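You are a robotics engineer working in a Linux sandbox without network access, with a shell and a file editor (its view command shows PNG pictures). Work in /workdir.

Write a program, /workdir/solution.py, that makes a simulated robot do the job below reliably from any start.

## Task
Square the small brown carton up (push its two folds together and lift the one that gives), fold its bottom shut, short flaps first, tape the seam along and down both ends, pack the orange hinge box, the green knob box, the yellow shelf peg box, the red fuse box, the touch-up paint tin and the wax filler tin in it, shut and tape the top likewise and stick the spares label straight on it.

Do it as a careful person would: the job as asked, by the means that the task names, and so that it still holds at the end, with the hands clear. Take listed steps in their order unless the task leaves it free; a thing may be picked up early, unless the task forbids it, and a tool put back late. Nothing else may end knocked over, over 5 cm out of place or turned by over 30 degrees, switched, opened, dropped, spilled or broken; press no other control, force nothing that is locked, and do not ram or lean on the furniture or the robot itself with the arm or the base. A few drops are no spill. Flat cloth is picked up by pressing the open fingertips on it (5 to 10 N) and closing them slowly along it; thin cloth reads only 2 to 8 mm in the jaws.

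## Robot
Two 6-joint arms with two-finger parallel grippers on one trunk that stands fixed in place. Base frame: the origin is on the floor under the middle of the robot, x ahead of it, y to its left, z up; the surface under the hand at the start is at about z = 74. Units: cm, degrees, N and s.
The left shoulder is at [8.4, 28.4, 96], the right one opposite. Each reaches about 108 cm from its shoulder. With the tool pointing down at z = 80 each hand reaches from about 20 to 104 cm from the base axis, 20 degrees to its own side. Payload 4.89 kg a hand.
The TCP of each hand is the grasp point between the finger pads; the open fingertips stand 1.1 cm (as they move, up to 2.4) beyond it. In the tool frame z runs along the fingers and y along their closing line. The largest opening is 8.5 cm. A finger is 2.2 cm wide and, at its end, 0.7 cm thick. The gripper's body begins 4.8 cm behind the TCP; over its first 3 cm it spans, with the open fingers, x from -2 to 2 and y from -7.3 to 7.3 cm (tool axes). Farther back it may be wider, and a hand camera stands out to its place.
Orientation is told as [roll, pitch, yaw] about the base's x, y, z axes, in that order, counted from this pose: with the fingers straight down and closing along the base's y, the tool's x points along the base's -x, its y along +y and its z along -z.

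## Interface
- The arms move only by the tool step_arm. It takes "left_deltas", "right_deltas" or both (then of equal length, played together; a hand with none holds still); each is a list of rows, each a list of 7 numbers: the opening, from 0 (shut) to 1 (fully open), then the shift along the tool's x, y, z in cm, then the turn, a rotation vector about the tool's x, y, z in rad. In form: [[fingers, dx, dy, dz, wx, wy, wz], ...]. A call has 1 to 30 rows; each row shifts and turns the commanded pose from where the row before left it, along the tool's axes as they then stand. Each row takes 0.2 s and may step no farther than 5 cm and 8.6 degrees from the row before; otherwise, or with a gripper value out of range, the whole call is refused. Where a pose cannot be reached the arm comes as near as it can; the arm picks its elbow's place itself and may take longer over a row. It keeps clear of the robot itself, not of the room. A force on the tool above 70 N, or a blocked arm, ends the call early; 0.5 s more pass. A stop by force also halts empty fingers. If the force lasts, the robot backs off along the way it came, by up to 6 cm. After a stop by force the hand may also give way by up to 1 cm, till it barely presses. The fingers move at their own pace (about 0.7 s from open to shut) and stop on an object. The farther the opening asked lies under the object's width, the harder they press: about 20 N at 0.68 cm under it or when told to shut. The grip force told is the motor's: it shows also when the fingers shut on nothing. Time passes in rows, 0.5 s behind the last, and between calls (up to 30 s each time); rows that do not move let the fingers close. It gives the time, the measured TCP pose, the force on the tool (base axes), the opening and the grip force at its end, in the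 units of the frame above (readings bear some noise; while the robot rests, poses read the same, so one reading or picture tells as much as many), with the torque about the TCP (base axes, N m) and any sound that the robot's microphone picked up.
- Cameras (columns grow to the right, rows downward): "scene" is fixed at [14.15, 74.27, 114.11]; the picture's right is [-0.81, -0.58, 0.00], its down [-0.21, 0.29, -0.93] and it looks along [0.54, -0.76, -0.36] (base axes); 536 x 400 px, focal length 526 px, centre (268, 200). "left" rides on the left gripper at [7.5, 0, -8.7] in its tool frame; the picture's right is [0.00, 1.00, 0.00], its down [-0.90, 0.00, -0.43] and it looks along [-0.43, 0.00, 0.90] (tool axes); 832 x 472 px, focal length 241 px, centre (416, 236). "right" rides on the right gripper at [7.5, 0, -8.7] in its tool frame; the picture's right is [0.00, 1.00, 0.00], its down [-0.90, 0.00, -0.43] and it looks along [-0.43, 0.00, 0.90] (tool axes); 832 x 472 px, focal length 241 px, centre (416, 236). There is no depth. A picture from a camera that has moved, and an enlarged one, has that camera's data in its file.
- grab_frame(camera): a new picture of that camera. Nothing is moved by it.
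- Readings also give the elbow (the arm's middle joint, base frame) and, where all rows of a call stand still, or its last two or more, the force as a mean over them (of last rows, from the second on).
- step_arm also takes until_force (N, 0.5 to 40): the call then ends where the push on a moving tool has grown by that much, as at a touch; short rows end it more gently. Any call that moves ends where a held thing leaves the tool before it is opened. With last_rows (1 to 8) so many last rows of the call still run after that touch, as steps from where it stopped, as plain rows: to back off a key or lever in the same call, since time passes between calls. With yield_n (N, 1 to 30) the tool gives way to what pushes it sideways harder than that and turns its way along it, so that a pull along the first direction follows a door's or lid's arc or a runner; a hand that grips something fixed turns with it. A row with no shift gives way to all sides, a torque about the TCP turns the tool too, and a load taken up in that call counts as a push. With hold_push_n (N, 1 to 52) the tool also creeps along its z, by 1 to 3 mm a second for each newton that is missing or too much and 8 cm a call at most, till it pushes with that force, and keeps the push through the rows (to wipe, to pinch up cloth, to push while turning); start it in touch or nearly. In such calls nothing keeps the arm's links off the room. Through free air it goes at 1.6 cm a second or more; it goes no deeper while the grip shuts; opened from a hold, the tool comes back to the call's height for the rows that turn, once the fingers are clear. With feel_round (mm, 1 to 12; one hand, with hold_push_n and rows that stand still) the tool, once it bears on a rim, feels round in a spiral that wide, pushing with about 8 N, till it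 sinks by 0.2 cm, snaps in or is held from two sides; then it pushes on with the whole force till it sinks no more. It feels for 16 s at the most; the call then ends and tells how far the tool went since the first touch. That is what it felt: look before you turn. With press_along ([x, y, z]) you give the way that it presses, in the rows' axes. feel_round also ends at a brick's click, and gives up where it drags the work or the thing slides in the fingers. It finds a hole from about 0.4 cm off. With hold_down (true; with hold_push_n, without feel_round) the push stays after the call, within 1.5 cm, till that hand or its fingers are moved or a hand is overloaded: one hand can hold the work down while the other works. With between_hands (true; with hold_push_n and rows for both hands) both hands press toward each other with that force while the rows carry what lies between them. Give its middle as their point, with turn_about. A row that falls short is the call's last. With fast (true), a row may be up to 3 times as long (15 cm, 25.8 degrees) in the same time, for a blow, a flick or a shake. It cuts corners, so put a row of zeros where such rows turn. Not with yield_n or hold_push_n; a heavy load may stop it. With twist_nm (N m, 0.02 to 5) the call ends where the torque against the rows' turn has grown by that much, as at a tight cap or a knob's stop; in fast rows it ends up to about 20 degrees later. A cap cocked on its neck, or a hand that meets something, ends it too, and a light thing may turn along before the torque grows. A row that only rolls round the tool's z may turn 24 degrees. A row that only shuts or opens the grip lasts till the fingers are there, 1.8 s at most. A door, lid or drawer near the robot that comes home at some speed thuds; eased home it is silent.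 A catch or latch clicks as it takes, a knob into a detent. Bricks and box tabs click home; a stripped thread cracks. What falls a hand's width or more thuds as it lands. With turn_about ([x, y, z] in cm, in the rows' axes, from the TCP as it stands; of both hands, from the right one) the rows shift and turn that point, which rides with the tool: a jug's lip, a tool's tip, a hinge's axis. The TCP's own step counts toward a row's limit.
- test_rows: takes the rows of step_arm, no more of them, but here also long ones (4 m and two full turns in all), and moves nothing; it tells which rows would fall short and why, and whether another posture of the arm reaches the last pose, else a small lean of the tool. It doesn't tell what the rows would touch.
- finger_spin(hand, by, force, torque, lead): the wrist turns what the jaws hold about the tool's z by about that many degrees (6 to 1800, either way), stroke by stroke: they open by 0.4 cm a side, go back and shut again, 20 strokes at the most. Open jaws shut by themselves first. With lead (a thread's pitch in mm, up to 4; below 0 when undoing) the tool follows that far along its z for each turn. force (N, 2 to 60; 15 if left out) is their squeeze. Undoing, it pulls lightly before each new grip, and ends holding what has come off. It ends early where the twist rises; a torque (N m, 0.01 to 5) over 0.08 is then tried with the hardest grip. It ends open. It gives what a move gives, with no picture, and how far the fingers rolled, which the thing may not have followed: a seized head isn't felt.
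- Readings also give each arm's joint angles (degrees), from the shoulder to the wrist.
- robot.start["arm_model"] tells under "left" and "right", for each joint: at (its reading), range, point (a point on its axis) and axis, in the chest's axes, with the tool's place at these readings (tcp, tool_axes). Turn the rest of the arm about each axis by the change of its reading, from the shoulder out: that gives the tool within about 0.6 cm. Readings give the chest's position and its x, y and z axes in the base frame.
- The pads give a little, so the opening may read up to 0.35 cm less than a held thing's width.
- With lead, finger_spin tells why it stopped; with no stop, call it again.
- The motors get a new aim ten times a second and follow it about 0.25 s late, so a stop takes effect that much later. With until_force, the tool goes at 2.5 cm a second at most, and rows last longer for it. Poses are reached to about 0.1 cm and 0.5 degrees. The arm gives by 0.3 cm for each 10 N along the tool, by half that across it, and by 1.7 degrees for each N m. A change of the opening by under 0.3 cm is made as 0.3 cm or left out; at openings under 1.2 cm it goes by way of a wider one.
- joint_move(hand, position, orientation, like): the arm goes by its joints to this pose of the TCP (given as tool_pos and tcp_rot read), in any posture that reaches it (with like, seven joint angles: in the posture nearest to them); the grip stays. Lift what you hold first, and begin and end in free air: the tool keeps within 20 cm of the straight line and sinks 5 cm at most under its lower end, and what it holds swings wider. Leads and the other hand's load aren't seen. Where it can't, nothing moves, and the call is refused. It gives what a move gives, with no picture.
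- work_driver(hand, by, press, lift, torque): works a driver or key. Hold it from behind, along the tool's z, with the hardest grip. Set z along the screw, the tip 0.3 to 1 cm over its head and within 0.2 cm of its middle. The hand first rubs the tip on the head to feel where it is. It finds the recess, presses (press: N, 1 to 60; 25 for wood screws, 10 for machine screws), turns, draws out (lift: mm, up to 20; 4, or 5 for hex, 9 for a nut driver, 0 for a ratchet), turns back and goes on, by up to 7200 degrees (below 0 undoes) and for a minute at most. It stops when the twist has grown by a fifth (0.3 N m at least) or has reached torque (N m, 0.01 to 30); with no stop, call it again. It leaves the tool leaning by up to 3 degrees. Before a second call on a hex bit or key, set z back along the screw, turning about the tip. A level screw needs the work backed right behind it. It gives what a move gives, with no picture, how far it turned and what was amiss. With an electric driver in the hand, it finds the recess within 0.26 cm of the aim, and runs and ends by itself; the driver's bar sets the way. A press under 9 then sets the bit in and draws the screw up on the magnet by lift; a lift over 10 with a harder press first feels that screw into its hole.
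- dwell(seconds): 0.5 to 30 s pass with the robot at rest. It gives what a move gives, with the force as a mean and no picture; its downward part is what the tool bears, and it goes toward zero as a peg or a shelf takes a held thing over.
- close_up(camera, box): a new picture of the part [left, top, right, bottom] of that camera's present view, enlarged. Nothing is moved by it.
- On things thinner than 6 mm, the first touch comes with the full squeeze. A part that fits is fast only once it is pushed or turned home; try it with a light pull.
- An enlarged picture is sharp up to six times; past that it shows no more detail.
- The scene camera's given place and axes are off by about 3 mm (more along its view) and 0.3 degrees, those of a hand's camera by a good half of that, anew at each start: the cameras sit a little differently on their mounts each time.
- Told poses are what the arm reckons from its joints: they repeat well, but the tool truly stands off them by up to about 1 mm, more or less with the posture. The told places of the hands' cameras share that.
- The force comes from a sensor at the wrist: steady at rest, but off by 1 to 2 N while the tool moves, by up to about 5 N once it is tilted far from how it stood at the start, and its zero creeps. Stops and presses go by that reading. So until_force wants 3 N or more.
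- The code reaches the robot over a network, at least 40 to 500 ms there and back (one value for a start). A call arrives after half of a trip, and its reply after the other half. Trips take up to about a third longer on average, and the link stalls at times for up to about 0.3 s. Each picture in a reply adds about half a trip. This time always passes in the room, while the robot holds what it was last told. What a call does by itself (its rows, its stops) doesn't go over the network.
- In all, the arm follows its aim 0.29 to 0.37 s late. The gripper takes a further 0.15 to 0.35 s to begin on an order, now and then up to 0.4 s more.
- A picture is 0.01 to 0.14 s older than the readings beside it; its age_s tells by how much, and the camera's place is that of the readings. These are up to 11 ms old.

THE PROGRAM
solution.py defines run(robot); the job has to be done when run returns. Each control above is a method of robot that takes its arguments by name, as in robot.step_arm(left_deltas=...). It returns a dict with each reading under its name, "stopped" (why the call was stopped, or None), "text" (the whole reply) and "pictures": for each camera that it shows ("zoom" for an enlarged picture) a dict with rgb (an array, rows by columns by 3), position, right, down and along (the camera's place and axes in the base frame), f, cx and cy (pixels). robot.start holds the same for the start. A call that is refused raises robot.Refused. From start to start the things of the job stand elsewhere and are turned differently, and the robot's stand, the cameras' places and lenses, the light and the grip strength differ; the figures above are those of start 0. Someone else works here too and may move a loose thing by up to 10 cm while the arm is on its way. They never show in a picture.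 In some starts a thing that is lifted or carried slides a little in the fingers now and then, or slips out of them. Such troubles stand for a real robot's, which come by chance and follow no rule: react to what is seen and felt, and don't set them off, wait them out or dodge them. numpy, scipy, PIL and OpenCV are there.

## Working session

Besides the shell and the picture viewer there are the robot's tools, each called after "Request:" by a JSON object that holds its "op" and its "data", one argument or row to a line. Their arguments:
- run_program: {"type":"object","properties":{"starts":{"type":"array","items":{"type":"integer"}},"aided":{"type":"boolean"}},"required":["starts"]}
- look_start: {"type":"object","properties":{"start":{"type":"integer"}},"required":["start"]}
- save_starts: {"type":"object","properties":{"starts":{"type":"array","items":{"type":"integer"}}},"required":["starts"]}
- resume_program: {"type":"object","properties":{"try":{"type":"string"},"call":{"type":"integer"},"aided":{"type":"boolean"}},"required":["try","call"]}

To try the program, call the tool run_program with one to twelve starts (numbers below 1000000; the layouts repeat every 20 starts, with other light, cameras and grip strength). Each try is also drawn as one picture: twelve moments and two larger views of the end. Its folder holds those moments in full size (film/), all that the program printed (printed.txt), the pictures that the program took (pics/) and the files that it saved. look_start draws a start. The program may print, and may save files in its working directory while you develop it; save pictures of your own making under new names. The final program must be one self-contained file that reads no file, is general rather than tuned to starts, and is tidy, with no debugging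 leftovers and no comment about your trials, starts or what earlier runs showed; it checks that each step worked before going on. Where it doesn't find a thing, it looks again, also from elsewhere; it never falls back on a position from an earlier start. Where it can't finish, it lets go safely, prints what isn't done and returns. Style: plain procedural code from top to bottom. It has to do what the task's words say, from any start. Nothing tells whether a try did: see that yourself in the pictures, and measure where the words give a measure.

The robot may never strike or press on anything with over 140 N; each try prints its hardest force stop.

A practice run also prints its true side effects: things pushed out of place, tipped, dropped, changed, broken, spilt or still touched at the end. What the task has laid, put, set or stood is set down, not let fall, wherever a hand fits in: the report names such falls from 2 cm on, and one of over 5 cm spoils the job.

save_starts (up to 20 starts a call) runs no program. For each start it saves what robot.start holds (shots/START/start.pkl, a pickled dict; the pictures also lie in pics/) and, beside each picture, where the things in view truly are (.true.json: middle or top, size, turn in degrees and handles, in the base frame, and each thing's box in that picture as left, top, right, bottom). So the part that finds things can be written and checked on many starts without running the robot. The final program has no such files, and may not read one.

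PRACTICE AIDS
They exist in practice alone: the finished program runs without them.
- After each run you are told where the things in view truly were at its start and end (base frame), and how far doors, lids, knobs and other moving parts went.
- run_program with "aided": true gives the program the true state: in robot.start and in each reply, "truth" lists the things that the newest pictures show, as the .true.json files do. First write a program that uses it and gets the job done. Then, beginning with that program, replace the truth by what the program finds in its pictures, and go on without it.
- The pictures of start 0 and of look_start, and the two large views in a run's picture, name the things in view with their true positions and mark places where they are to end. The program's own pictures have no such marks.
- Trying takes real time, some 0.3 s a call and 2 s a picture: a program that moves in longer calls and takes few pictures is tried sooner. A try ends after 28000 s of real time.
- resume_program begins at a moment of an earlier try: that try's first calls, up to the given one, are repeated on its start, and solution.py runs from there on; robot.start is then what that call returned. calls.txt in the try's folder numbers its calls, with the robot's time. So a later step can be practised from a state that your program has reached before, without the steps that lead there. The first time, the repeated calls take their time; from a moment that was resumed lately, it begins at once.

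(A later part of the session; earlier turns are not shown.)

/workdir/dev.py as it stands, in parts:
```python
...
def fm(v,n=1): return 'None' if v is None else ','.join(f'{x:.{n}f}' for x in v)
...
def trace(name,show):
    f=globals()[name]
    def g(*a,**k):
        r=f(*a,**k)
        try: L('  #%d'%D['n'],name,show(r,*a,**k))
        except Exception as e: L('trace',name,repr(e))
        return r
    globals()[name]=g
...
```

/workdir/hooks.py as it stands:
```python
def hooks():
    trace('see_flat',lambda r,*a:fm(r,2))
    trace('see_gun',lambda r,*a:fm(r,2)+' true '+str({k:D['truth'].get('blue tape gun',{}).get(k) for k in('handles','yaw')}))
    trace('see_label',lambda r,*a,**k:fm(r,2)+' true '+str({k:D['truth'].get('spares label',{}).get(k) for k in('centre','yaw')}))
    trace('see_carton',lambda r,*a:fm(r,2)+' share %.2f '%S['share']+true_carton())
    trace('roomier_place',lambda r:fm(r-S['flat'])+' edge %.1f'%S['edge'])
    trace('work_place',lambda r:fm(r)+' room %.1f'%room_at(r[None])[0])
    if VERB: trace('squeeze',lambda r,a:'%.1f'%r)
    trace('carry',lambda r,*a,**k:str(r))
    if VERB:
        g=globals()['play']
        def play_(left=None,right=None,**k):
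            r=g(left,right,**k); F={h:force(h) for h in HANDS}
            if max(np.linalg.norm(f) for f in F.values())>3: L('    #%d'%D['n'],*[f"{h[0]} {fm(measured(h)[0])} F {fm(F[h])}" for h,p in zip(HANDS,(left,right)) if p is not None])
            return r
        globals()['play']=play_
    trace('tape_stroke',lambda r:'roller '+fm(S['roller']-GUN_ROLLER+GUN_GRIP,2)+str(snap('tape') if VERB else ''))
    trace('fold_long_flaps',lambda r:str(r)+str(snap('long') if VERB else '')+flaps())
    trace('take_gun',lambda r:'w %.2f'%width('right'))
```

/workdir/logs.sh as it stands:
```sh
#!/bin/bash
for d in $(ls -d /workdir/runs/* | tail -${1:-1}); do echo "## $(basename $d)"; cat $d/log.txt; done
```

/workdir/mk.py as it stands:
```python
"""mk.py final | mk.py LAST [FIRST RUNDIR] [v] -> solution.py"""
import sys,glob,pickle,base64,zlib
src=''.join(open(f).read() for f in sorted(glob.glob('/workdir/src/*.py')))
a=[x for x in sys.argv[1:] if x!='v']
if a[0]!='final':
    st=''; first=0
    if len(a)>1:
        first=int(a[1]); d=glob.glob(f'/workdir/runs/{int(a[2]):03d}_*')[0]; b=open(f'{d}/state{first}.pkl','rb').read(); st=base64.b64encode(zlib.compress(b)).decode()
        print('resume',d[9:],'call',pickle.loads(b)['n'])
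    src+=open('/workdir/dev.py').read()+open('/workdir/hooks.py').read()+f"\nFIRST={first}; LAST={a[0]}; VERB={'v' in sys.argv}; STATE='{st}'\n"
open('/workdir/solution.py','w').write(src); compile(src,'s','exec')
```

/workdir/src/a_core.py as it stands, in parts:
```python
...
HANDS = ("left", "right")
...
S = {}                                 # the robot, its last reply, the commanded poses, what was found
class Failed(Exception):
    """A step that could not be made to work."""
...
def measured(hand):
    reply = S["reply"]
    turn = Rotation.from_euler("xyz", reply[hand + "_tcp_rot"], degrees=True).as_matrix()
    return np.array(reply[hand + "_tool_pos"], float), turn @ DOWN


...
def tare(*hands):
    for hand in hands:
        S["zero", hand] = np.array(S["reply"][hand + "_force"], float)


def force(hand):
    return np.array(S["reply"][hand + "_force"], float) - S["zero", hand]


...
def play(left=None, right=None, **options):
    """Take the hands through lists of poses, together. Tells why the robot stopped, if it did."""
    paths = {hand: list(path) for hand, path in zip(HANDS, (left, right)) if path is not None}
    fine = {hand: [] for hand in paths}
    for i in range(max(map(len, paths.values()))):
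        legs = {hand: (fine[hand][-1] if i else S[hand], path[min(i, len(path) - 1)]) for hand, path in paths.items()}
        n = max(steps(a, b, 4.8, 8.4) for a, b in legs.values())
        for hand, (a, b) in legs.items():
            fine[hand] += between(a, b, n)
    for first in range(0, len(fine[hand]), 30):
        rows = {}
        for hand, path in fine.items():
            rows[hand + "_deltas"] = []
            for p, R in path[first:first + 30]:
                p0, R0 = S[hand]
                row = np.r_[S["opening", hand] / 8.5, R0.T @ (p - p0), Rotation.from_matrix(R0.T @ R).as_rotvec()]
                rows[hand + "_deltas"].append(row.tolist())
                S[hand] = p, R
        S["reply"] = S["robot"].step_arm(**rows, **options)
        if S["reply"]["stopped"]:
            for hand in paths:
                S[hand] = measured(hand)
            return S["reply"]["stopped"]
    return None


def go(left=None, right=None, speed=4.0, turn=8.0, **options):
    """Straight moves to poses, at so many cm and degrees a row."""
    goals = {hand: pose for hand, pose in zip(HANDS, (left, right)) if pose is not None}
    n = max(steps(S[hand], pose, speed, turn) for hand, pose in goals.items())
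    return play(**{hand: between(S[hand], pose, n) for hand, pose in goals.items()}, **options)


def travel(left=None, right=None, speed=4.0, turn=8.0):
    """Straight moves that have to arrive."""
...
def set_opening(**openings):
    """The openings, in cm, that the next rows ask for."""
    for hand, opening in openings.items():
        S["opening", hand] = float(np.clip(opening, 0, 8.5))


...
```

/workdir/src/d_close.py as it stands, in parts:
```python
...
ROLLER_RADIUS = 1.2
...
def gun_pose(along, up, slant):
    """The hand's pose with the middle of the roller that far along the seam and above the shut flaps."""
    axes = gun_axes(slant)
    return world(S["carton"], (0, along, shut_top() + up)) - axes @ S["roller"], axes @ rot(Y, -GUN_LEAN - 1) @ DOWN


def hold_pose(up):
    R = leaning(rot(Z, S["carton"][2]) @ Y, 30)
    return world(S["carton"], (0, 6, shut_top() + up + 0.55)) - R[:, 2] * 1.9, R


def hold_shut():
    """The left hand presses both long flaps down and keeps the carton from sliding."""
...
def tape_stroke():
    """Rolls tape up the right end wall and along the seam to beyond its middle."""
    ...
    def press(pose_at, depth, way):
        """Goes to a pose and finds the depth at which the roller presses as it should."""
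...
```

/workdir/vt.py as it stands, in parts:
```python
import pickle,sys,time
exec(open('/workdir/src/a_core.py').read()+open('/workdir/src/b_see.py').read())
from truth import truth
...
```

```bash
cd /workdir && cat src/c_square.py
```

```text
# ---------------------------------------------------------------- the table

def paint(corners, place, margin=0.0):
    """A plan of the footprint of a convex thing."""
    layer = np.zeros((len(PLAN_X), len(PLAN_Y)), np.uint8)
    cv2.fillConvexPoly(layer, cv2.convexHull(np.int32(np.round(cells(world(place, corners))))), 1)
    return (cv2.distanceTransform(1 - layer, cv2.DIST_L2, 5) * GRID <= margin).astype(np.float32)


def room_at(points):
    """How far these points are from anything on the table but the carton."""
    return sample(S["room"], cells(points)[None] + 0.5)[0]


def overview(shift=(0, 0, 0)):
    """A picture of the table from high above with each hand."""
    raise_hands(112)
    set_opening(left=8.5, right=8.5)
    R = rot(Y, -8) @ DOWN
    travel(left=(vec(62, 30, 124) + shift, R), right=(vec(62, -18, 124) + shift, R))
    return [photo(hand) for hand in HANDS]


def survey():
    """Finds the flat carton, the gun, the label, the table's edge and the free room."""
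    for shift in ((0, 0, 0), (4, -8, -6), (-4, 8, 0)):
        left, right = overview(shift)
        S["flat"], S["gun"] = see_flat([left, right]), see_gun(right)
        if S["flat"] is not None and S["gun"] is not None:
            S["label"] = see_label(right, where=(PLAN_Y < S["gun"][1] + 4) * around(S["gun"], 45))
            if S["label"] is not None:
                break
    else:
        raise Failed("the carton, the tape gun or the label was not found")
    bare = np.maximum(*(plan(picture, 1 - not_table(picture), 0) for picture in (left, right)))
    S["edge"] = PLAN_X[np.argmax(bare[:, (PLAN_Y > -40) & (PLAN_Y < 50)].mean(1) > 0.3)]
    free = (mean_near(bare, 0.5) > 0.45) | (paint(FLAT, S["flat"], 0.9) > 0) | (PLAN_X < S["edge"] + 1)[:, None]
    free = cv2.morphologyEx(np.uint8(free), cv2.MORPH_CLOSE, np.ones((5, 5), np.uint8))
    S["room"] = cv2.distanceTransform(free, cv2.DIST_L2, 5) * GRID


def work_place():
    """Where the standing carton can be turned round freely and is within easy reach of both hands."""
    x, y = np.meshgrid(PLAN_X, PLAN_Y, indexing="ij")
    cost = (np.hypot(x - max(S["edge"] + 12, 63), 0.7 * (y - max(S["label"][1] + 43, 3)))
            + 6 * np.maximum(15 - S["room"], 0) + 6 * np.maximum(S["edge"] + 10 - x, 0))
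    return np.r_[peak(-cost)[1], 0]


# ---------------------------------------------------------------- squaring up

TIP_EDGE = vec(-1.1, 0, 2.2)           # the inner edge of the half-open fingertips, in the tool frame
FOLD = 17.75
FINGER_ROOM = np.vstack([block(np.arange(-3.5, 3.6), (FOLD + 1.5, FOLD + 3, FOLD + 4.3), (0,)),
                         block(np.arange(-5, 5.1), (-FOLD - 1.5, -FOLD - 3.6), (0,))])
FLAT_RIM = np.vstack([block((-12.45, 12.45), np.linspace(-FOLD, FOLD, 19), (0,)),
                      block(np.linspace(-12.45, 12.45, 13), (-FOLD, FOLD), (0,))])


def look_at_flat():
    """Measures the flat carton afresh from just above its folds."""
    raise_hands(100)
    set_opening(left=4.25, right=4.25)
    poses = {hand: (world(S["flat"], (0, 13 * side, 27)), leaning(rot(Z, S["flat"][2]) @ Y * side, 8))
             for hand, side in SIDE.items()}
    travel(**poses)
    place = see_flat([photo(hand) for hand in HANDS])
    if place is None or np.linalg.norm(place[:2] - S["flat"][:2]) > 2:
        survey()
        return False
    S["flat"] = place
    return True


def roomier_place():
    """The nearest place to which the flat carton can slide so that there is room at both folds."""
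    flat = S["flat"]
    start = min(room_at(world(flat, FLAT_RIM)).min(), 0.8)

    def cost(change):
        way = min(room_at(world(flat + change * k, FLAT_RIM)).min() for k in (0.5, 1))
        fingers = room_at(world(flat + change, FINGER_ROOM))
        return (np.hypot(*change[:2]) + 0.2 * abs(change[2]) + 0.3 * max(abs(flat[2] + change[2]) - 20, 0)
                + 15 * max(start - way, 0) + 12 * max(0.5 - fingers.min(), 0) + 30 * (fingers < 0.1).mean()
                + 5 * max(S["edge"] + 9 - flat[0] - change[0], 0))

    changes = block(np.arange(-8, 4.1), np.arange(-5, 5.1, 0.5), flat[2] * vec(0, -0.25, -0.5, -1))
    return flat + min(changes, key=cost)


def slide_flat(goal):
    """Presses on the flat carton with both hands and draws it along."""
    def poses(place, height):
        along = rot(Z, place[2]) @ Y
        return {hand: (world(place, (0, 11 * side, height + 2.2)), leaning(along * side, 0)) for hand, side in SIDE.items()}

    flat = S["flat"]
    travel(**poses(flat, 2.5))
    tare(*HANDS)
    go(**poses(flat, 0.45), speed=0.5)
    path = [poses(flat + (goal - flat) * k, 0.45) for k in np.linspace(0, 1, 13)[1:]]
    play_both(path)
    travel(**poses(goal, 4), speed=1)
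    S["flat"] = goal


def play_both(path, **options):
    return play(**{hand: [poses[hand] for poses in path] for hand in HANDS}, **options)


def squaring_poses(angle, raised, press, floor):
    """Fingertips on the two folds of the carton, opened by `angle`, its left side raised by `raised`."""
    place = S["flat"]
    along = rot(Z, place[2]) @ Y
    hinge = world(place, (0, -3.25, CARDBOARD + floor))
    lean = np.interp(angle, (20, 90), (5, 25))
    left, right = leaning(along, lean), leaning(-along, 5)
    left_tip = (hinge + 21 * (along * cos(raised) + Z * sin(raised)) + left[:, 2] * 1.2
                + along * (CARDBOARD * sin(min(angle, 90)) - press))
    left_tip -= left[:, 2] * min(left_tip[2] - TABLE - floor - 0.1, 0) / left[2, 2]
    left_tip[2] = max(left_tip[2], TABLE + floor + 0.1 + 2.2 * sin(lean))
    right_tip = (hinge + 14.5 * (Z * sin(angle - raised) - along * cos(angle - raised)) + along * press
                 + right[:, 2] * np.interp(angle, (2, 8, 40, 90), (0, 0.2, 0.4, 0.5)))
    return dict(left=(left_tip - left @ TIP_EDGE, left), right=(right_tip - right @ TIP_EDGE, right))


def push_folds():
    """Pushes the folds together, lifts the right one and bends the creases well past square, so that they stay."""
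    beside = squaring_poses(2, 0, -0.9, 0)
    travel(**{hand: moved(pose, Z * 7) for hand, pose in beside.items()})
    if go(**{hand: moved(pose, Z * 0.6) for hand, pose in beside.items()}, until_force=6):
        return
    go(left=moved(beside["left"], -Z * 0.8), speed=0.15, until_force=4)
    floor = float(np.clip(measured("left")[0][2] - beside["left"][0][2] + 0.1, -0.3, 0.3))
    travel(**squaring_poses(2, 0, -0.9, floor))
    tare(*HANDS)
    go(**squaring_poses(2, 0, 0.9, floor), speed=0.3)
    if squeeze(rot(Z, S["flat"][2]) @ Y) < 8:
        return
    opening = np.r_[np.arange(2.5, 8, 0.5), np.arange(8, 20, 1.5), np.arange(20, 135.1, 2.5)]
    play_both([squaring_poses(a, np.interp(a, (45, 90, 120, 150), (0, 20, 40, 62)),
                              np.interp(a, (6, 20, 50), (0.9, 0.15, 0)), floor) for a in opening])
    back = [squaring_poses(a, np.interp(a, (95, 135), (0, 51)), 0, floor) for a in np.linspace(135, 92, 18)[1:]]
    if play_both(back):
        travel(**back[-1], speed=1.5)


def squeeze(axis):
    """How hard the hands press toward each other; the axis points to the left hand."""
    return (force("left") - force("right")) @ axis / 2


def square_up():
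    for attempt in range(7):
        if not look_at_flat():
            continue
        goal = roomier_place()
        if np.abs(goal - S["flat"]).max() > 0.7 and attempt < 3:
            slide_flat(goal)
            continue
        push_folds()
        along = rot(Z, S["flat"][2]) @ Y
        travel(left=moved(S["left"], along + Z * 3), right=moved(S["right"], Z * 3 - along * 2), speed=0.6)
        S["carton"] = np.r_[world(S["flat"], (0, 6.5, 0))[:2], S["flat"][2]]
        if look_at_carton([lying(WALL / 2 + FLAP, skew) for skew in (0, 1.5, 3, 5)], needed=False):
            S["work"] = work_place()
            return
    raise Failed("the carton would not square up")


# ---------------------------------------------------------------- handling the squared carton

def watch_pose(hand, top, shift=0.0):
    out = Y * SIDE[hand]
    return vec(*S["carton"][:2], TABLE + top + 19 + shift) + out * (14 + shift), leaning(out, 18)


def look_at_carton(shapes, hands=HANDS, needed=True):
    """Measures the carton's place afresh. Returns the pictures that showed it."""
    top = max(shape[:, 2].max() for shape in shapes)
    raise_hands(TABLE + top + 6, hands)
    for shift in (0, 5):
        travel(**{hand: watch_pose(hand, min(top, 21), shift) for hand in hands})
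        pictures = [photo(hand) for hand in hands]
        place = see_carton(pictures, shapes, S["carton"])
        if place is not None:
            S["carton"] = place
            return pictures
    if needed:
        raise Failed("the carton does not stand as it should")
    return None


def carry(goal, heights, grab, roll=0, across=False):
    """Holds the carton between both hands and sets it down at another place.

    `heights` are those of its middle before and after, `grab` is where the fingertips press, from its middle.
    With roll=1 it turns a quarter round its long axis, its near side up. `across` takes it by its long walls."""
    start = S["carton"]
    heading = wrap(start[2] + 90 * across, 180)
    axis, half = rot(Z, heading) @ Y, WIDE if across else LONG
    change = goal - start

    def poses(k, lift, gap):
        turn = rot(Z, change[2] * k) @ rot(axis, 90 * roll * k)
        middle = world(start + change * k, (0, 0, lift))
        up, result = turn @ rot(axis, -60 * roll) @ Z, {}
        for hand, side in SIDE.items():
            out = turn @ axis * side
            R = leaning(out, 30 if roll else 22, up)
            result[hand] = middle + turn @ rot(Z, heading) @ grab + out * (half + gap) - R @ TIP_EDGE, R
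        return result

    set_opening(left=4.6, right=4.6)
    travel(**poses(0, heights[0] + 17, 4))
    if go(**poses(0, heights[0], 3), until_force=6):
        return False
    tare(*HANDS)
    gap = -0.35
    go(**poses(0, heights[0], gap), speed=0.5)
    if squeeze(axis) < 3:
        travel(**poses(0, heights[0], 3))
        return False
    gap -= np.clip((11 - squeeze(axis)) / 30, -0.2, 0.2)
    path = [poses(0, heights[0] + lift, gap) for lift in (0, 0.4, 0.8)]
    for k in np.linspace(0, 1, 19)[1:]:
        lift = (heights[0] * cos(90 * k) + heights[1] * sin(90 * k) + 1.5) if roll else heights[0] + 0.8
        path.append(poses(k, lift, gap))
    play_both(path)
    go(**poses(1, heights[1] - 0.1, gap), speed=0.4)
    travel(**poses(1, heights[1], 2), speed=0.6)
    travel(**poses(1, heights[1] + 14, 5))
    S["carton"] = np.r_[goal[:2], wrap(goal[2], 180)]
    return True


def quarter_turn(shapes, heights, grab):
    """Rolls the carton onto its next side, at the work place."""
    for attempt in range(3):
        if carry(S["work"], heights, grab, roll=1):
            return
        look_at_carton(shapes)
    raise Failed("the carton could not be turned")


OPEN_MIDDLE = WALL / 2 + FLAP          # height of the middle when the carton stands on its open flaps
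SHUT_MIDDLE = WALL / 2 + CARDBOARD


def stand_bottom_up():
    quarter_turn([lying(OPEN_MIDDLE, skew) for skew in (0, 1.5, 3, 5)], (WIDE, OPEN_MIDDLE), vec(0, 0, 2))
    S["middle"] = OPEN_MIDDLE


def turn_upright():
    shapes = [standing(OPEN_MIDDLE + SHUT_MIDDLE)]
    look_at_carton(shapes)
    quarter_turn(shapes, (OPEN_MIDDLE, WIDE), vec(-1, 0, 1))
    shapes = [lying(SHUT_MIDDLE)]
    look_at_carton(shapes)
    quarter_turn(shapes, (WIDE, SHUT_MIDDLE), vec(-2, 0, 1))
    S["middle"] = SHUT_MIDDLE


def swing(angle, across=False, ajar=False):
    """Turns the standing carton about the vertical and brings it back to the work place."""
    shapes = [standing(S["middle"] + (OPEN_MIDDLE if ajar else SHUT_MIDDLE))]
    for attempt in range(3):
        goal = np.r_[S["work"][:2], S["carton"][2] + wrap(angle - S["carton"][2], 180)]
        if carry(goal, (S["middle"],) * 2, vec(0, 0, 2.2), across=across):
            return
        look_at_carton(shapes)
    raise Failed("the carton could not be turned round")
```

```bash
cd /workdir && cat src/d_close.py; cat runs/042_start17/log.txt; ls runs/042_start17
```

```text
# ---------------------------------------------------------------- folding the flaps

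def shut_top():
    """The height of the shut flaps' outer face above the table."""
    return S["middle"] + SHUT_MIDDLE


def flap_pose(hinge, out, angle, radius, R, tip):
    """Fingertips on the outer face of a flap that is folded in by `angle`, that far from its hinge."""
    along, face = Z * cos(angle) - out * sin(angle), out * cos(angle) + Z * sin(angle)
    stand_off = CARDBOARD + 1.1 * abs(R[:, 0] @ face) + 0.7 * abs(R[:, 1] @ face)
    return hinge + along * radius + face * stand_off - R[:, 2] * tip, R


def fold_short_flaps():
    """Bends both short flaps far down into the carton, so that they spring back only to level."""
    def poses(angle, away=0.0, up=0.0):
        result = {}
        for hand, side in SIDE.items():
            out = rot(Z, S["carton"][2]) @ Y * side
            hinge = world(S["carton"], (0, 10.5 * side, shut_top() - 2 * CARDBOARD))
            R = leaning(out, np.interp(angle, (90, 160), (28, 12)))
            result[hand] = moved(flap_pose(hinge, out, angle, 4.2, R, 2.2), out * away + Z * up)
        return result

    for attempt in range(3):
        look_at_carton([standing(S["middle"] + OPEN_MIDDLE)])
        set_opening(left=3.0, right=3.0)
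        travel(**poses(0, 3, 7))
        if not go(**poses(0, 1.2), until_force=5):
            break
    tare(*HANDS)
    play_both([poses(angle) for angle in np.linspace(0, 130, 21)])
    for angle in (140, 148, 155, 162):
        go(**poses(angle), speed=0.4)
        if max(np.linalg.norm(force(hand)) for hand in HANDS) > 14:
            break
    if angle < 148:
        raise Failed("something is in the way of the short flaps")
    play_both([poses(a) for a in np.linspace(angle, 80, 12)])
    travel(**poses(80, 3, 10))


def fold_long_flaps():
    """Folds both long flaps down onto the short ones; they spring back half way."""
    def poses(angle, away=0.0, up=0.0):
        result, turn = {}, rot(Z, S["carton"][2])
        for hand, side in SIDE.items():
            out = turn @ X * -side
            hinge = world(S["carton"], (-7.25 * side, 0.8 * side, shut_top() - CARDBOARD))
            radius = np.interp(angle, (10, 70), (6.0, 4.2))
            result[hand] = moved(flap_pose(hinge, out, angle, radius, leaning(turn @ Y * side, 42), 2.35), out * away + Z * up)
        return result

    for attempt in range(3):
        look_at_carton([standing(S["middle"] + OPEN_MIDDLE)])
        set_opening(left=0, right=0)
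        travel(**poses(0, 1.5, 6))
        if not go(**poses(0, 1.2), until_force=5):
            break
    tare(*HANDS)
    reached = 0
    for angle in (15, 30, 50, 70, 84, 91):
        play_both([poses(a) for a in np.linspace(reached, angle, 5)])
        reached = angle
        if max(np.linalg.norm(force(hand)) for hand in HANDS) > 20:
            break
    play_both([poses(a) for a in np.linspace(reached, max(reached - 60, 0), 9)])
    travel(**poses(max(reached - 60, 0), 1, 9))
    return reached > 80


def fold_flaps():
    for attempt in range(3):
        fold_short_flaps()
        if fold_long_flaps():
            return
    raise Failed("the long flaps would not fold down")


# ---------------------------------------------------------------- the tape gun

GUN_GRIP = vec(3.5, 0, 3.2)            # where the TCP takes the handle, in the gun's frame
GUN_ROLLER = vec(23.7, -3.1, 2.9)
GUN_LEAN = 34                          # so far back that the handle's end bears on the hand
ROLLER_RADIUS = 1.2
TAPE_FORCE = 6.5


def gun_grip_pose(place, up=0.0):
    turn = rot(Z, place[2])
    return world(place, GUN_GRIP + Z * up), turn @ rot(Y, -GUN_LEAN) @ DOWN


def take_gun():
    raise_hands(TABLE + 32, ["right"])
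    for attempt in range(5):
        set_opening(right=5.5)
        travel(right=gun_grip_pose(S["gun"], 28))
        travel(right=moved(gun_grip_pose(S["gun"], 15), rot(Z, S["gun"][2]) @ X * -4))
        place = see_gun(photo("right"))
        if place is None:
            place = see_gun(overview()[1])
            S["gun"] = S["gun"] if place is None else place
            continue
        moved_by = np.linalg.norm(place[:2] - S["gun"][:2])
        S["gun"] = place
        if moved_by > 3:
            continue
        travel(right=gun_grip_pose(place, 5.5))
        if go(right=gun_grip_pose(place), speed=1, until_force=8) and S["right"][0][2] > TABLE + GUN_GRIP[2] + 0.5:
            continue
        grip("right", 0)
        if 1.4 < width("right") < 2.6:
            travel(right=gun_grip_pose(place, 4), speed=0.8)
            travel(right=gun_grip_pose(place, 32), speed=3)
            S["roller"] = GUN_ROLLER - GUN_GRIP
            return
        grip("right", 5.5)
    raise Failed("the tape gun could not be picked up")


def put_gun_back():
    travel(right=gun_grip_pose(S["gun"], 32), speed=3, turn=6)
    travel(right=gun_grip_pose(S["gun"], 3), speed=3)
    go(right=gun_grip_pose(S["gun"], -0.6), speed=0.3, until_force=5)
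    grip("right", 5.5)
    travel(right=gun_grip_pose(S["gun"], 28))


def gun_axes(slant):
    """The gun upright over the seam, its nose down and, by `slant`, toward the left."""
    along = rot(Z, S["carton"][2]) @ Y
    nose = along * sin(slant) - Z * cos(slant)
    roll_side = -Z * sin(slant) - along * cos(slant)
    return np.column_stack([nose, roll_side, np.cross(nose, roll_side)])


def gun_pose(along, up, slant):
    """The hand's pose with the middle of the roller that far along the seam and above the shut flaps."""
    axes = gun_axes(slant)
    return world(S["carton"], (0, along, shut_top() + up)) - axes @ S["roller"], axes @ rot(Y, -GUN_LEAN - 1) @ DOWN


def hold_pose(up):
    R = leaning(rot(Z, S["carton"][2]) @ Y, 30)
    return world(S["carton"], (0, 6, shut_top() + up + 0.55)) - R[:, 2] * 1.9, R


def hold_shut():
    """The left hand presses both long flaps down and keeps the carton from sliding."""
    set_opening(left=6.0)
    travel(left=hold_pose(7))
    tare("left")
    up = -0.5
    go(left=hold_pose(up), speed=0.6)
    for attempt in range(4):
        if abs(force("left")[2] - 16) < 2.5:
            return abs(up + 0.9) < 0.7
        up -= np.clip((16 - force("left")[2]) / 25, -0.4, 0.4)
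        go(left=hold_pose(up), speed=0.3)
    return False


def tape_stroke():
    """Rolls tape up the right end wall and along the seam to beyond its middle."""
    along = rot(Z, S["carton"][2]) @ Y
    on_wall, on_top, wall = 57, 15, -LONG - ROLLER_RADIUS

    def touch(pose, way):
        """How much sooner than at that pose the roller touches."""
        travel(right=moved(pose, -way * 2))
        tare("right")
        if not go(right=moved(pose, way * 1.5), speed=0.15, until_force=3):
            raise Failed("the roller did not meet the carton")
        sooner = (pose[0] - measured("right")[0]) @ way
        travel(right=moved(pose, -way * 2.5))
        return sooner

    def press(pose_at, depth, way):
        """Goes to a pose and finds the depth at which the roller presses as it should."""
        go(right=pose_at(depth), speed=0.4, turn=4)
        for attempt in range(3):
            missing = TAPE_FORCE + force("right") @ way
            if abs(missing) < 1.0:
                break
            depth += np.clip(missing / 12, -0.3, 0.3)
            go(right=pose_at(depth), speed=0.3)
        return depth

    travel(right=gun_pose(-10, 7, on_top), speed=3, turn=6)
    sooner = [touch(gun_pose(-7, ROLLER_RADIUS, on_top), -Z)]
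    top_zero = S["zero", "right"]
    travel(right=gun_pose(wall - 3, 3.5, on_wall), speed=3, turn=6)
    sooner.append(touch(gun_pose(wall, -2.5, on_wall), along))
    S["roller"][:2] += np.linalg.solve([(-Z @ gun_axes(on_top))[:2], (along @ gun_axes(on_wall))[:2]], sooner)

    travel(right=gun_pose(wall - 1, -4.9, on_wall))
    tare("right")
    wall_zero, depth = S["zero", "right"], 0.45
    for up in (-4.9, -3.5, -2.1, -0.7):
        depth = press(lambda d: gun_pose(wall + d, up, on_wall), depth, along)
    corner = []
    for angle in range(10, 91, 10):
        radius = ROLLER_RADIUS + 0.65 - np.interp(angle, (0, 45, 90), (depth, 0.3, 0.35))
        corner.append(gun_pose(-LONG + 0.65 - radius * cos(angle), radius * sin(angle) - 0.65,
                               np.interp(angle, (0, 90), (on_wall, on_top))))
    play(right=corner)
    S["zero", "right"], depth = top_zero, 0.35
    for spot in (-10, -8.5, -6.5, -4.5, -2.5, -0.5, 1.5):
        depth = press(lambda d: gun_pose(spot, ROLLER_RADIUS - d, on_top), depth, -Z)
    travel(right=gun_pose(0, 4, on_top), speed=1)


def tape_half(ajar):
    shapes = [standing(shut_top(), ajar)]
    take_gun()
    look_at_carton(shapes, ["left"])
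    travel(right=gun_pose(-20, 15, 45), speed=3, turn=6)
    if not hold_shut():
        raise Failed("the long flaps would not lie flat")
    tape_stroke()
    travel(right=gun_pose(-20, 15, 45), speed=3, turn=6)
    travel(left=hold_pose(8), speed=1.5)
    put_gun_back()


def tape_first_half():
    tape_half(True)


def turn_round():
    shapes = [standing(shut_top())]
    for angle, across in ((50, False), (130, True), (180, False)):
        look_at_carton(shapes)
        swing(angle, across)


def tape_second_half():
    tape_half(False)

== 3 fold the bottom shut (call 46, clock 108, real 96) 
    #47 l 65.7,24.7,104.9 F 0.7,2.4,0.1 r 65.7,-10.8,104.9 F 4.5,-0.9,-3.5
    #48 l 63.0,20.8,114.0 F 1.4,2.2,-0.7 r 63.1,-6.9,114.0 F 3.4,-0.8,-2.5
  #50 see_carton 62.87,7.05,-0.30 share 0.57 true c 55.5,7.0,86.4 y-90.0 t90 lbf=0 rbf=-0 lw=90 bbf=0 fbf=0 bw=90 rw=90
    #51 l 63.0,22.7,104.2 F 1.3,2.4,-0.2 r 62.8,-8.8,104.3 F 3.0,-0.1,-2.3
    #52 l 62.9,21.0,97.2 F 0.7,2.2,-0.2 r 62.8,-6.9,97.2 F 3.9,-0.8,-1.9
    #53 l 63.0,14.0,91.7 F 0.1,-0.6,4.3 r 62.9,-0.0,91.8 F -2.0,-0.3,5.0
    #54 l 63.0,14.2,91.1 F 0.5,-1.1,4.0 r 62.8,-0.2,91.1 F 0.3,1.1,3.6
    #55 l 63.0,14.5,90.6 F 0.9,-2.3,3.1 r 62.9,-0.4,90.6 F -0.7,1.6,3.9
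    #56 l 63.0,14.8,90.2 F 0.5,-2.2,2.8 r 62.9,-0.8,90.2 F -0.4,2.4,3.7
    #57 l 63.0,15.1,89.8 F 0.6,-2.3,1.9 r 62.9,-1.1,89.9 F 0.0,2.3,2.1
  #63 see_carton 62.81,6.98,0.22 share 0.66 true c 55.5,7.0,86.4 y-90.0 t90 lbf=87 rbf=87 lw=89 bbf=0 fbf=0 bw=91 rw=89
    #66 l 55.8,9.2,99.0 F -6.6,2.2,-1.1 r 70.0,4.6,99.2 F 6.1,-2.2,-1.3
    #67 l 57.0,9.2,98.6 F -5.6,0.1,2.6 r 68.7,4.6,98.7 F 6.6,-0.7,1.4
    #68 l 58.4,9.2,97.6 F -2.9,-1.6,5.8 r 67.4,4.7,97.7 F 2.8,0.8,6.1
    #69 l 59.2,9.2,96.2 F -0.1,-1.1,7.5 r 66.5,4.7,96.2 F -0.2,1.0,6.9
    #70 l 59.7,9.2,94.9 F -3.1,-0.9,5.6 r 66.1,4.7,95.1 F 4.7,1.5,4.2
    #71 l 59.8,9.2,94.5 F -3.2,-0.1,5.5 r 65.9,4.7,94.5 F 3.3,1.6,5.4
  #73 fold_long_flaps TrueNonelbf=88 rbf=88 lw=92 bbf=44 fbf=45 bw=88 rw=92
== 4 tape the bottom's first half (call 75, clock 162, real 149) 
  #78 see_gun 61.92,-19.16,-14.24 true {'handles': [[61.9, -19.3, 76.9]], 'yaw': -14.0}
    #82 r 65.4,-20.1,81.2 F -1.4,-0.9,-4.5
    #83 r 65.5,-19.9,109.3 F -2.0,-1.5,-4.2
  #83 take_gun w 2.21
    #84 l 62.9,20.8,113.9 F 1.1,-0.2,-2.2
  #85 see_carton 62.86,6.83,-5.56 share 0.94 true c 55.5,7.4,86.4 y-95.0 t90 lbf=88 rbf=88 lw=92 bbf=44 fbf=45 rw=92
    #86 r 59.2,-29.3,119.0 F -3.1,-0.1,-3.9
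    #87 l 63.6,13.6,101.0 F 0.2,0.3,-1.1
    #88 l 63.7,13.6,93.9 F 0.1,-0.8,10.6
    #89 l 63.7,13.6,93.8 F 1.3,-1.0,11.5
    #90 l 63.7,13.6,93.7 F -0.5,-1.1,15.4
    #91 r 60.9,-11.2,117.5 F -2.9,-1.2,-2.8
    #92 r 61.2,-8.3,113.7 F -2.4,-0.3,-3.9
   #93 stop: stopped in row 19 (right hand): the force on the tool change
    #93 r 61.1,-8.2,111.3 F 0.0,-0.8,2.1
    #94 r 61.1,-8.3,114.2 F -0.6,0.1,0.2
    #95 r 59.2,-26.7,103.9 F -0.3,-0.5,0.7
    #96 r 59.3,-25.8,97.8 F -0.8,0.7,0.8
   #97 stop: stopped in row 19 (right hand): the force on the tool change
    #97 r 59.7,-23.4,97.8 F 0.5,-1.7,0.1
    #98 r 59.3,-26.1,97.8 F 0.6,0.2,0.6
    #99 r 59.5,-24.4,94.9 F 0.1,-0.2,0.4
    #100 r 59.6,-23.2,95.0 F -0.1,-6.4,-0.5
    #101 r 59.6,-23.1,96.3 F -0.6,-3.9,-0.4
    #102 r 59.6,-22.9,96.3 F -0.9,-5.3,-0.2
    #103 r 59.6,-22.9,96.3 F -1.0,-5.4,-0.5
    #104 r 59.6,-22.8,96.3 F -1.1,-5.5,-0.5
    #105 r 59.7,-22.7,97.7 F -0.4,-4.8,-2.3
    #106 r 59.7,-22.6,97.7 F -1.6,-5.5,-1.5
    #107 r 59.7,-22.7,99.0 F -0.4,-3.9,-1.3
    #108 r 59.6,-22.5,99.1 F -0.2,-6.1,-0.2
    #109 r 60.7,-11.8,111.1 F 0.4,-4.2,-0.5
    #110 r 60.7,-11.6,111.2 F -1.1,-4.9,2.8
    #111 r 60.8,-11.6,110.8 F -0.7,-4.3,1.5
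    #112 r 60.8,-11.7,110.7 F -0.5,-5.4,6.8
   #113 right off 0.69 F -3.4,-6.6,7.3
    #113 r 60.8,-10.3,110.9 F -1.7,-7.7,10.8
    #114 r 60.8,-10.2,110.9 F -0.5,-6.6,5.8
    #115 r 61.1,-8.3,111.0 F -0.9,-7.2,4.1
   #116 right off 0.68 F -2.7,-7.3,4.1
    #116 r 61.1,-8.3,111.0 F -1.0,-8.4,7.6
    #117 r 61.1,-8.3,111.0 F -1.4,-8.5,7.4
    #118 r 61.3,-6.3,110.9 F -1.1,-8.4,7.6
    #119 r 61.3,-6.3,111.0 F -0.8,-7.7,5.4
    #120 r 61.3,-6.3,111.0 F -1.1,-8.4,7.2
    #121 r 61.5,-4.2,110.9 F -1.8,-7.2,5.3
    #122 r 61.5,-4.2,110.9 F -2.2,-8.0,6.9
    #123 r 61.7,-2.3,110.9 F -1.0,-8.8,6.3
   #124 right off 0.57 F -2.6,-6.4,1.4
    #124 r 61.9,-0.3,110.9 F -0.9,-7.5,4.9
   #125 right off 0.69 F -2.1,-7.5,5.1
    #125 r 61.8,-0.3,110.9 F -0.4,-8.6,8.6
   #126 right off 0.54 F -2.3,-5.5,1.1
    #126 r 61.9,-0.3,110.9 F -0.6,-6.6,4.6
   #127 right off 0.68 F -2.1,-6.6,3.4
    #127 r 61.9,-0.2,110.9 F -0.4,-7.7,6.9
    #128 r 61.8,-1.5,114.3 F -0.5,0.9,0.6
  #128 tape_stroke roller -0.44,-0.26,0.00None
    #130 r 59.0,-29.4,118.6 F -1.2,0.3,1.4
   #131 left off 0.78 F -0.7,0.1,1.2
   #134 stop: stopped in row 12 (right hand): the force on the tool change
    #134 r 65.4,-19.9,77.2 F 1.0,-0.2,4.3
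    #135 r 65.4,-19.9,77.2 F 0.4,-0.3,4.3
    #136 r 65.6,-20.1,105.2 F 0.0,-0.4,3.7
== end (call 136, clock 289, real 321) {'left': (48, 'j5', 76), 'right': (21, 'j3', 98)}
calls.txt
film
film.png
log.txt
pics
printed.txt
s0075long.png
s0129tape.png
solution.py
state3.pkl
state4.pkl
state5.pkl
```

View /workdir/runs/042_start17/film.png

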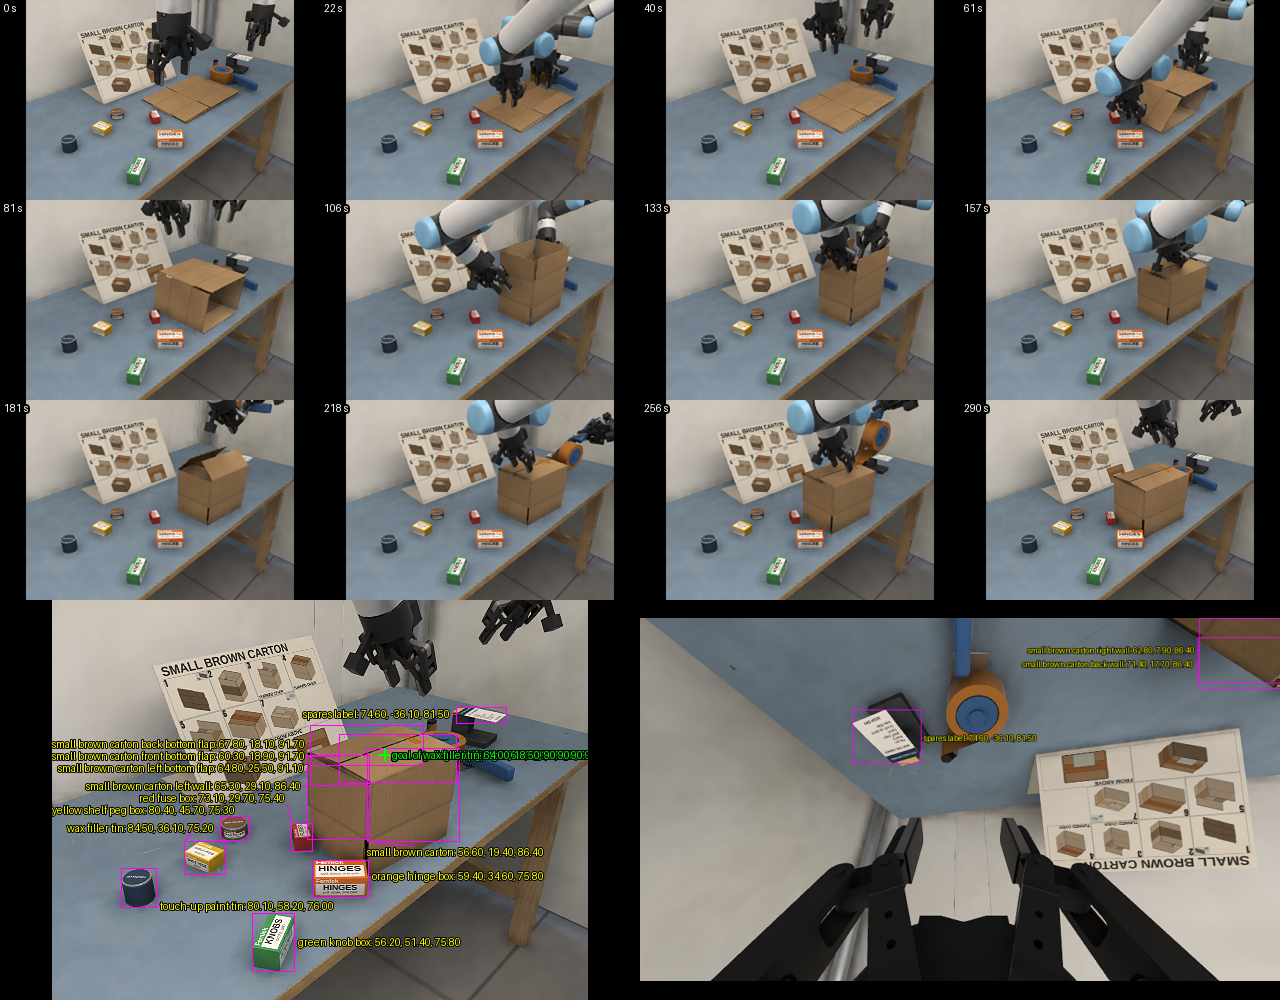

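View /workdir/runs/042_start17/s0129tape.png

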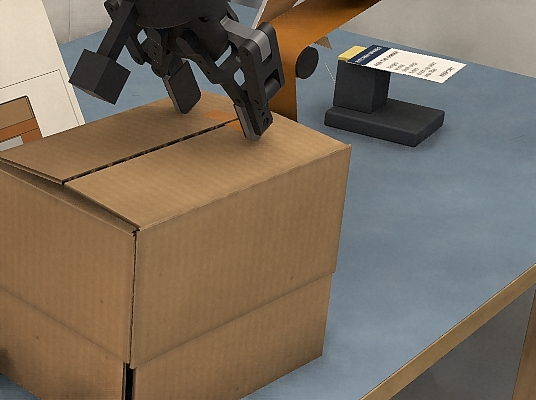

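```bash
cd /workdir && sed -n 98,112p runs/042_start17/calls.txt | cut -c1-300; ls runs/042_start17/pics | head -30; cat runs/042_start17/printed.txt | head -20
```

```text
98 219.1 s step_arm
99 220.3 s step_arm
100 222.2 s step_arm
101 224.0 s step_arm
102 225.3 s step_arm
103 226.5 s step_arm
104 227.8 s step_arm
105 229.6 s step_arm
106 230.9 s step_arm
107 232.7 s step_arm
108 234.0 s step_arm
109 236.8 s step_arm
110 238.1 s step_arm
111 239.4 s step_arm
112 240.6 s step_arm
065_left.json
065_left.png
066_right.json
066_right.png
082_left.json
082_left.png
083_right.json
083_right.png
097_scene.json
097_scene.png
098_zoom.json
098_zoom.png
101_right.json
101_right.png
110_left.json
110_left.png
160_zoom.json
160_zoom.png
```

```bash
cd /workdir && python3 - <<'E'
import re
s=open('hooks.py').read()
s=s.replace("""*[f"{h[0]} {fm(measured(h)[0])} F {fm(F[h])}" for h,p in zip(HANDS,(left,right)) if p is not None])""","""*[f"{h[0]} {fm(measured(h)[0]) if p is not None else ''} F {fm(F[h])}" for h,p in zip(HANDS,(left,right)) if p is not None or np.linalg.norm(F[h])>6])""")
s=s.replace("if max(np.linalg.norm(f) for f in F.values())>3:","if max(np.linalg.norm(f) for f in F.values())>3 and S.get('loud',1):")
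open('hooks.py','w').write(s)
s=open('src/d_close.py').read()
old=s[s.index("    corner = []\n"):s.index("    travel(right=gun_pose(0, 4, on_top), speed=1)")]
new='''    S["carton"][:2] += along[:2] * (depth - 0.45)
    corner = [(wall + 0.3, -0.2), (wall + 0.25, 0.4), (wall + 0.45, 0.9), (wall + 0.9, 1.3), (wall + 1.5, 1.5), (-9.8, 1.5)]
    play(right=[gun_pose(*spot, slant) for spot, slant in zip(corner, np.linspace(on_wall, on_top, 7)[1:])])
    tare("right")
    depth = 0.3
    for spot in (-9.8, -8.3, -6.5, -4.5, -2.5, -0.5, 1.5):
        depth = press(lambda d: gun_pose(spot, ROLLER_RADIUS - d, on_top), depth, -Z)
'''
s=s.replace(old,new).replace('    top_zero = S["zero", "right"]\n','').replace('wall_zero, depth = S["zero", "right"], 0.45','depth = 0.45')
open('src/d_close.py','w').write(s)
E
python3 mk.py 4 4 42 v
```

```text
resume runs/042_start17 call 75
```

Request:
{"op": "resume_program", "data": {
  "try": "042_start17",
  "call": 75,
  "aided": true
}}

```text
start 17: the program ran to its end; ended at 282 s after 55 calls; force stops 0; side effects: none; picture: runs/043_start17/film.png
truly, at the start (base frame, cm): small brown carton middle [74.6, 11.3, 74.2], turned -93.0 degrees; orange hinge box middle [59.4, 34.6, 75.8], turned -135.0 degrees; small brown carton inside top [70.2, 11.5, 81.6], turned -93.0 degrees; green knob box middle [56.2, 51.4, 75.8], turned -60.0 degrees; yellow shelf peg box middle [80.4, 45.7, 75.3], turned -167.0 degrees; red fuse box middle [72.5, 28.2, 75.4], turned -29.0 degrees; touch-up paint tin middle [80.1, 58.2, 76.0], turned 41.0 degrees; wax filler tin middle [84.5, 36.1, 75.2], turned -127.0 degrees; spares label middle [74.6, -36.1, 81.5], turned -83.0 degrees; small brown carton back bottom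 flap middle [65.2, -2.8, 75.1], turned to 0.0 degrees (shut 90.0, open 0.0); small brown carton right bottom flap middle [65.4, -6.0, 74.4], turned to -0.0 degrees (shut 90.0, open 0.0); small brown carton back wall middle [73.9, -3.2, 75.1], turned to 178.0 degrees (shut 90.0, open 0.0); blue tape gun middle [71.4, -19.8, 76.9], turned -14.0 degrees; small brown carton front bottom flap middle [65.9, 11.7, 74.2], turned to 0.0 degrees (shut 90.0, open 0.0); small brown carton left bottom flap middle [66.5, 14.9, 74.8], turned to 0.0 degrees (shut 90.0, open 0.0); small brown carton back top flap middle [82.7, -3.6, 75.1], turned to 0.0 degrees (shut 90.0, open 0.0)
truly, at the end (base frame, cm): small brown carton middle [55.6, 8.2, 86.4], turned -96.0 degrees; orange hinge box middle [59.4, 34.6, 75.8], turned -135.0 degrees; small brown carton inside top [63.0, 7.4, 90.9], turned -96.0 degrees; green knob box middle [56.2, 51.4, 75.8], turned -60.0 degrees; yellow shelf peg box middle [80.4, 45.7, 75.3], turned -167.0 degrees; red fuse box middle [72.5, 28.2, 75.4], turned -29.0 degrees; touch-up paint tin middle [80.1, 58.2, 76.0], turned 41.0 degrees; wax filler tin middle [84.5, 36.1, 75.2], turned -127.0 degrees; spares label middle [74.6, -36.1, 81.5], turned -83.0 degrees; small brown carton left bottom flap middle [63.8, 14.5, 91.1], turned to 89.5 degrees (shut 90.0, open 0.0); small brown carton back bottom flap middle [66.7, 7.3, 91.7], turned to 86.5 degrees (shut 90.0, open 0.0); small brown carton front bottom flap middle [59.3, 7.8, 91.7], turned to 86.9 degrees (shut 90.0, open 0.0); small brown carton left wall middle [64.2, 18.1, 86.4], turned to 91.2 degrees (shut 90.0, open 0.0); small brown carton right bottom flap middle [62.2, 0.6, 91.1], turned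 to 89.5 degrees (shut 90.0, open 0.0); small brown carton back wall middle [70.4, 6.9, 86.4], turned to 88.8 degrees (shut 90.0, open 0.0); small brown carton right wall middle [61.9, -3.1, 86.4], turned to 91.2 degrees (shut 90.0, open 0.0)
truly, parts that move: small brown carton back bottom flap turns from 90 (shut) to 0 (open) degrees: 0 at the start, 0 to 90.3 on the way, 86.5 at the end; small brown carton right bottom flap turns from 90 (shut) to 0 (open) degrees: -0 at the start, -0 to 154.4 on the way, 89.5 at the end; small brown carton back wall turns from 90 (shut) to 0 (open) degrees: 178 at the start, 87.8 to 178 on the way, 88.8 at the end; small brown carton front bottom flap turns from 90 (shut) to 0 (open) degrees: 0 at the start, 0 to 90.3 on the way, 86.9 at the end; small brown carton left bottom flap turns from 90 (shut) to 0 (open) degrees: 0 at the start, 0 to 155.3 on the way, 89.5 at the end; small brown carton back top flap turns from 90 (shut) to 0 (open) degrees: 0 at the start, 0 to 0.2 on the way, 0.2 at the end; small brown carton left wall turns from 90 (shut) to 0 (open) degrees: 90.3 at the start, 89.2 to 92.2 on the way, 91.2 at the end; small brown carton right wall turns from 90 (shut) to 0 (open) degrees: 90.3 at the start, 89.2 to 92.2 on the way, 91.2 at the end
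```

```bash
cd /workdir && ./logs.sh 1 | sed -n '8,80p'
```

```text
    #84 l 62.8,20.8,114.0 F 1.0,-0.3,-2.1
  #85 see_carton 62.85,6.86,-5.50 share 0.94 true c 55.5,7.4,86.4 y-95.0 t90 bbf=44 fbf=45 rbf=88 lbf=88 rw=92 lw=92
    #86 r 59.3,-29.3,119.1 F -3.2,-0.6,-3.3
    #87 l 63.6,13.6,101.0 F 0.8,0.3,-0.8
    #88 l 63.6,13.7,93.8 F 0.4,-0.5,9.3
    #89 l 63.6,13.7,93.7 F -0.2,0.9,11.8
    #90 l 63.7,13.7,93.7 F -1.3,-0.9,15.9
    #91 l  F -0.2,-2.1,16.0 r 60.9,-11.1,117.6 F -2.5,-1.1,-3.3
    #92 l  F -0.1,-1.5,15.8 r 61.1,-8.2,113.8 F -3.7,-1.1,-2.8
   #93 stop: stopped in row 20 (right hand): the force on the tool change
    #93 r 61.1,-8.2,111.2 F 1.4,1.5,0.5
    #94 r 61.1,-8.3,114.2 F 0.3,0.8,0.0
    #95 r 59.4,-26.7,103.8 F 0.6,1.8,-0.2
    #96 r 59.5,-25.6,97.8 F 0.2,0.8,0.7
   #97 stop: stopped in row 19 (right hand): the force on the tool change
    #97 r 59.8,-23.4,97.8 F 0.4,0.2,-1.3
    #98 r 59.3,-26.1,97.7 F 0.7,0.1,-0.5
    #99 r 59.5,-24.3,94.7 F 1.3,0.9,-0.8
    #100 r 59.7,-23.0,94.7 F -0.8,-5.9,0.5
    #101 r 59.6,-23.0,96.2 F -0.9,-3.5,-0.5
    #102 r 59.6,-22.8,96.2 F -2.1,-7.3,0.0
    #103 r 59.7,-22.8,97.5 F -0.9,-5.8,-0.9
    #104 r 59.7,-22.8,98.9 F -1.9,-3.8,-1.4
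    #105 r 59.7,-22.7,98.9 F -2.4,-6.2,-0.9
    #106 r 60.8,-10.9,111.5 F -0.8,-2.0,1.5
    #107 r 60.8,-10.9,111.2 F -0.2,-1.0,7.8
    #108 r 60.8,-10.9,111.2 F 0.1,0.2,5.4
    #109 r 60.8,-10.9,111.2 F -0.2,-0.7,7.5
    #110 r 60.8,-10.9,111.2 F 0.0,0.0,5.3
    #111 r 61.0,-9.4,111.3 F 0.7,0.0,5.1
    #112 r 61.0,-9.4,111.2 F 0.5,-0.2,6.9
    #113 r 61.1,-7.6,111.2 F 0.1,0.6,7.0
    #114 r 61.4,-5.6,111.2 F 0.9,-0.2,6.8
    #115 r 61.6,-3.6,111.2 F 1.2,-0.3,5.6
    #116 r 61.8,-1.6,111.2 F 0.7,-0.6,5.0
   #117 right off 0.51 F -1.8,-1.1,5.5
    #117 r 61.8,-1.5,111.2 F 0.5,-1.1,6.5
    #118 r 62.0,0.4,111.2 F 0.0,-1.4,7.8
    #119 r 62.0,0.4,111.2 F 0.6,-0.8,6.2
    #120 r 61.9,-1.1,114.1 F 0.4,1.0,-2.3
  #120 tape_stroke roller -0.54,-0.34,0.00None
    #123 r 59.1,-28.9,118.4 F 0.1,1.5,-1.2
   #124 left off 0.83 F -0.4,-0.4,1.2
   #128 stop: stopped in row 12 (right hand): the force on the tool change
   #130 right off 0.39 F 0.0,-0.1,0.0
== end (call 130, clock 281, real 219) {'left': (48, 'j5', 76), 'right': (21, 'j3', 98)}
```

```bash
cd /workdir
python3 - <<'E'
s=open('src/a_core.py').read()
s=s.replace('''        if S["reply"]["stopped"]:
            for hand in paths:''','''        if S["reply"]["stopped"]:
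            for hand in HANDS:''')
open('src/a_core.py','w').write(s)
s=open('src/d_close.py').read()
old=s[s.index("def hold_shut():"):s.index("def tape_stroke():")]
new='''def hold_shut():
    """The left hand presses both long flaps down and keeps the carton from sliding."""
    up = -0.7
    for attempt in range(5):
        go(left=hold_pose(up), speed=0.6)
        missing = 16 - force("left")[2]
        if abs(missing) < 3 and abs(up + 0.9) < 0.7:
            return
        up -= np.clip(missing / 22, -0.4, 0.4)
    raise Failed("the long flaps would not lie flat")


'''
s=s.replace(old,new)
s=s.replace('''    travel(right=gun_pose(wall - 1, -4.9, on_wall))
    tare("right")''','''    hold_shut()
    travel(right=gun_pose(wall - 1, -4.9, on_wall))
    tare("right")''')
s=s.replace('''    travel(right=gun_pose(-20, 15, 45), speed=3, turn=6)
    if not hold_shut():
        raise Failed("the long flaps would not lie flat")
    tape_stroke()''','''    set_opening(left=6.0)
    travel(left=hold_pose(7), right=gun_pose(-20, 15, 45), speed=3, turn=6)
    tare("left")
    hold_shut()
    tape_stroke()''')
open('src/d_close.py','w').write(s)
s=open('hooks.py').read()
s=s.replace("    trace('take_gun'","    trace('hold_shut',lambda r:fm(force('left'))+' z %.2f'%(S['left'][0][2]-hold_pose(0)[0][2]))\n    trace('take_gun'")
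open('hooks.py','w').write(s)
E
python3 mk.py 7 5 43
```

```text
resume runs/043_start17 call 130
```

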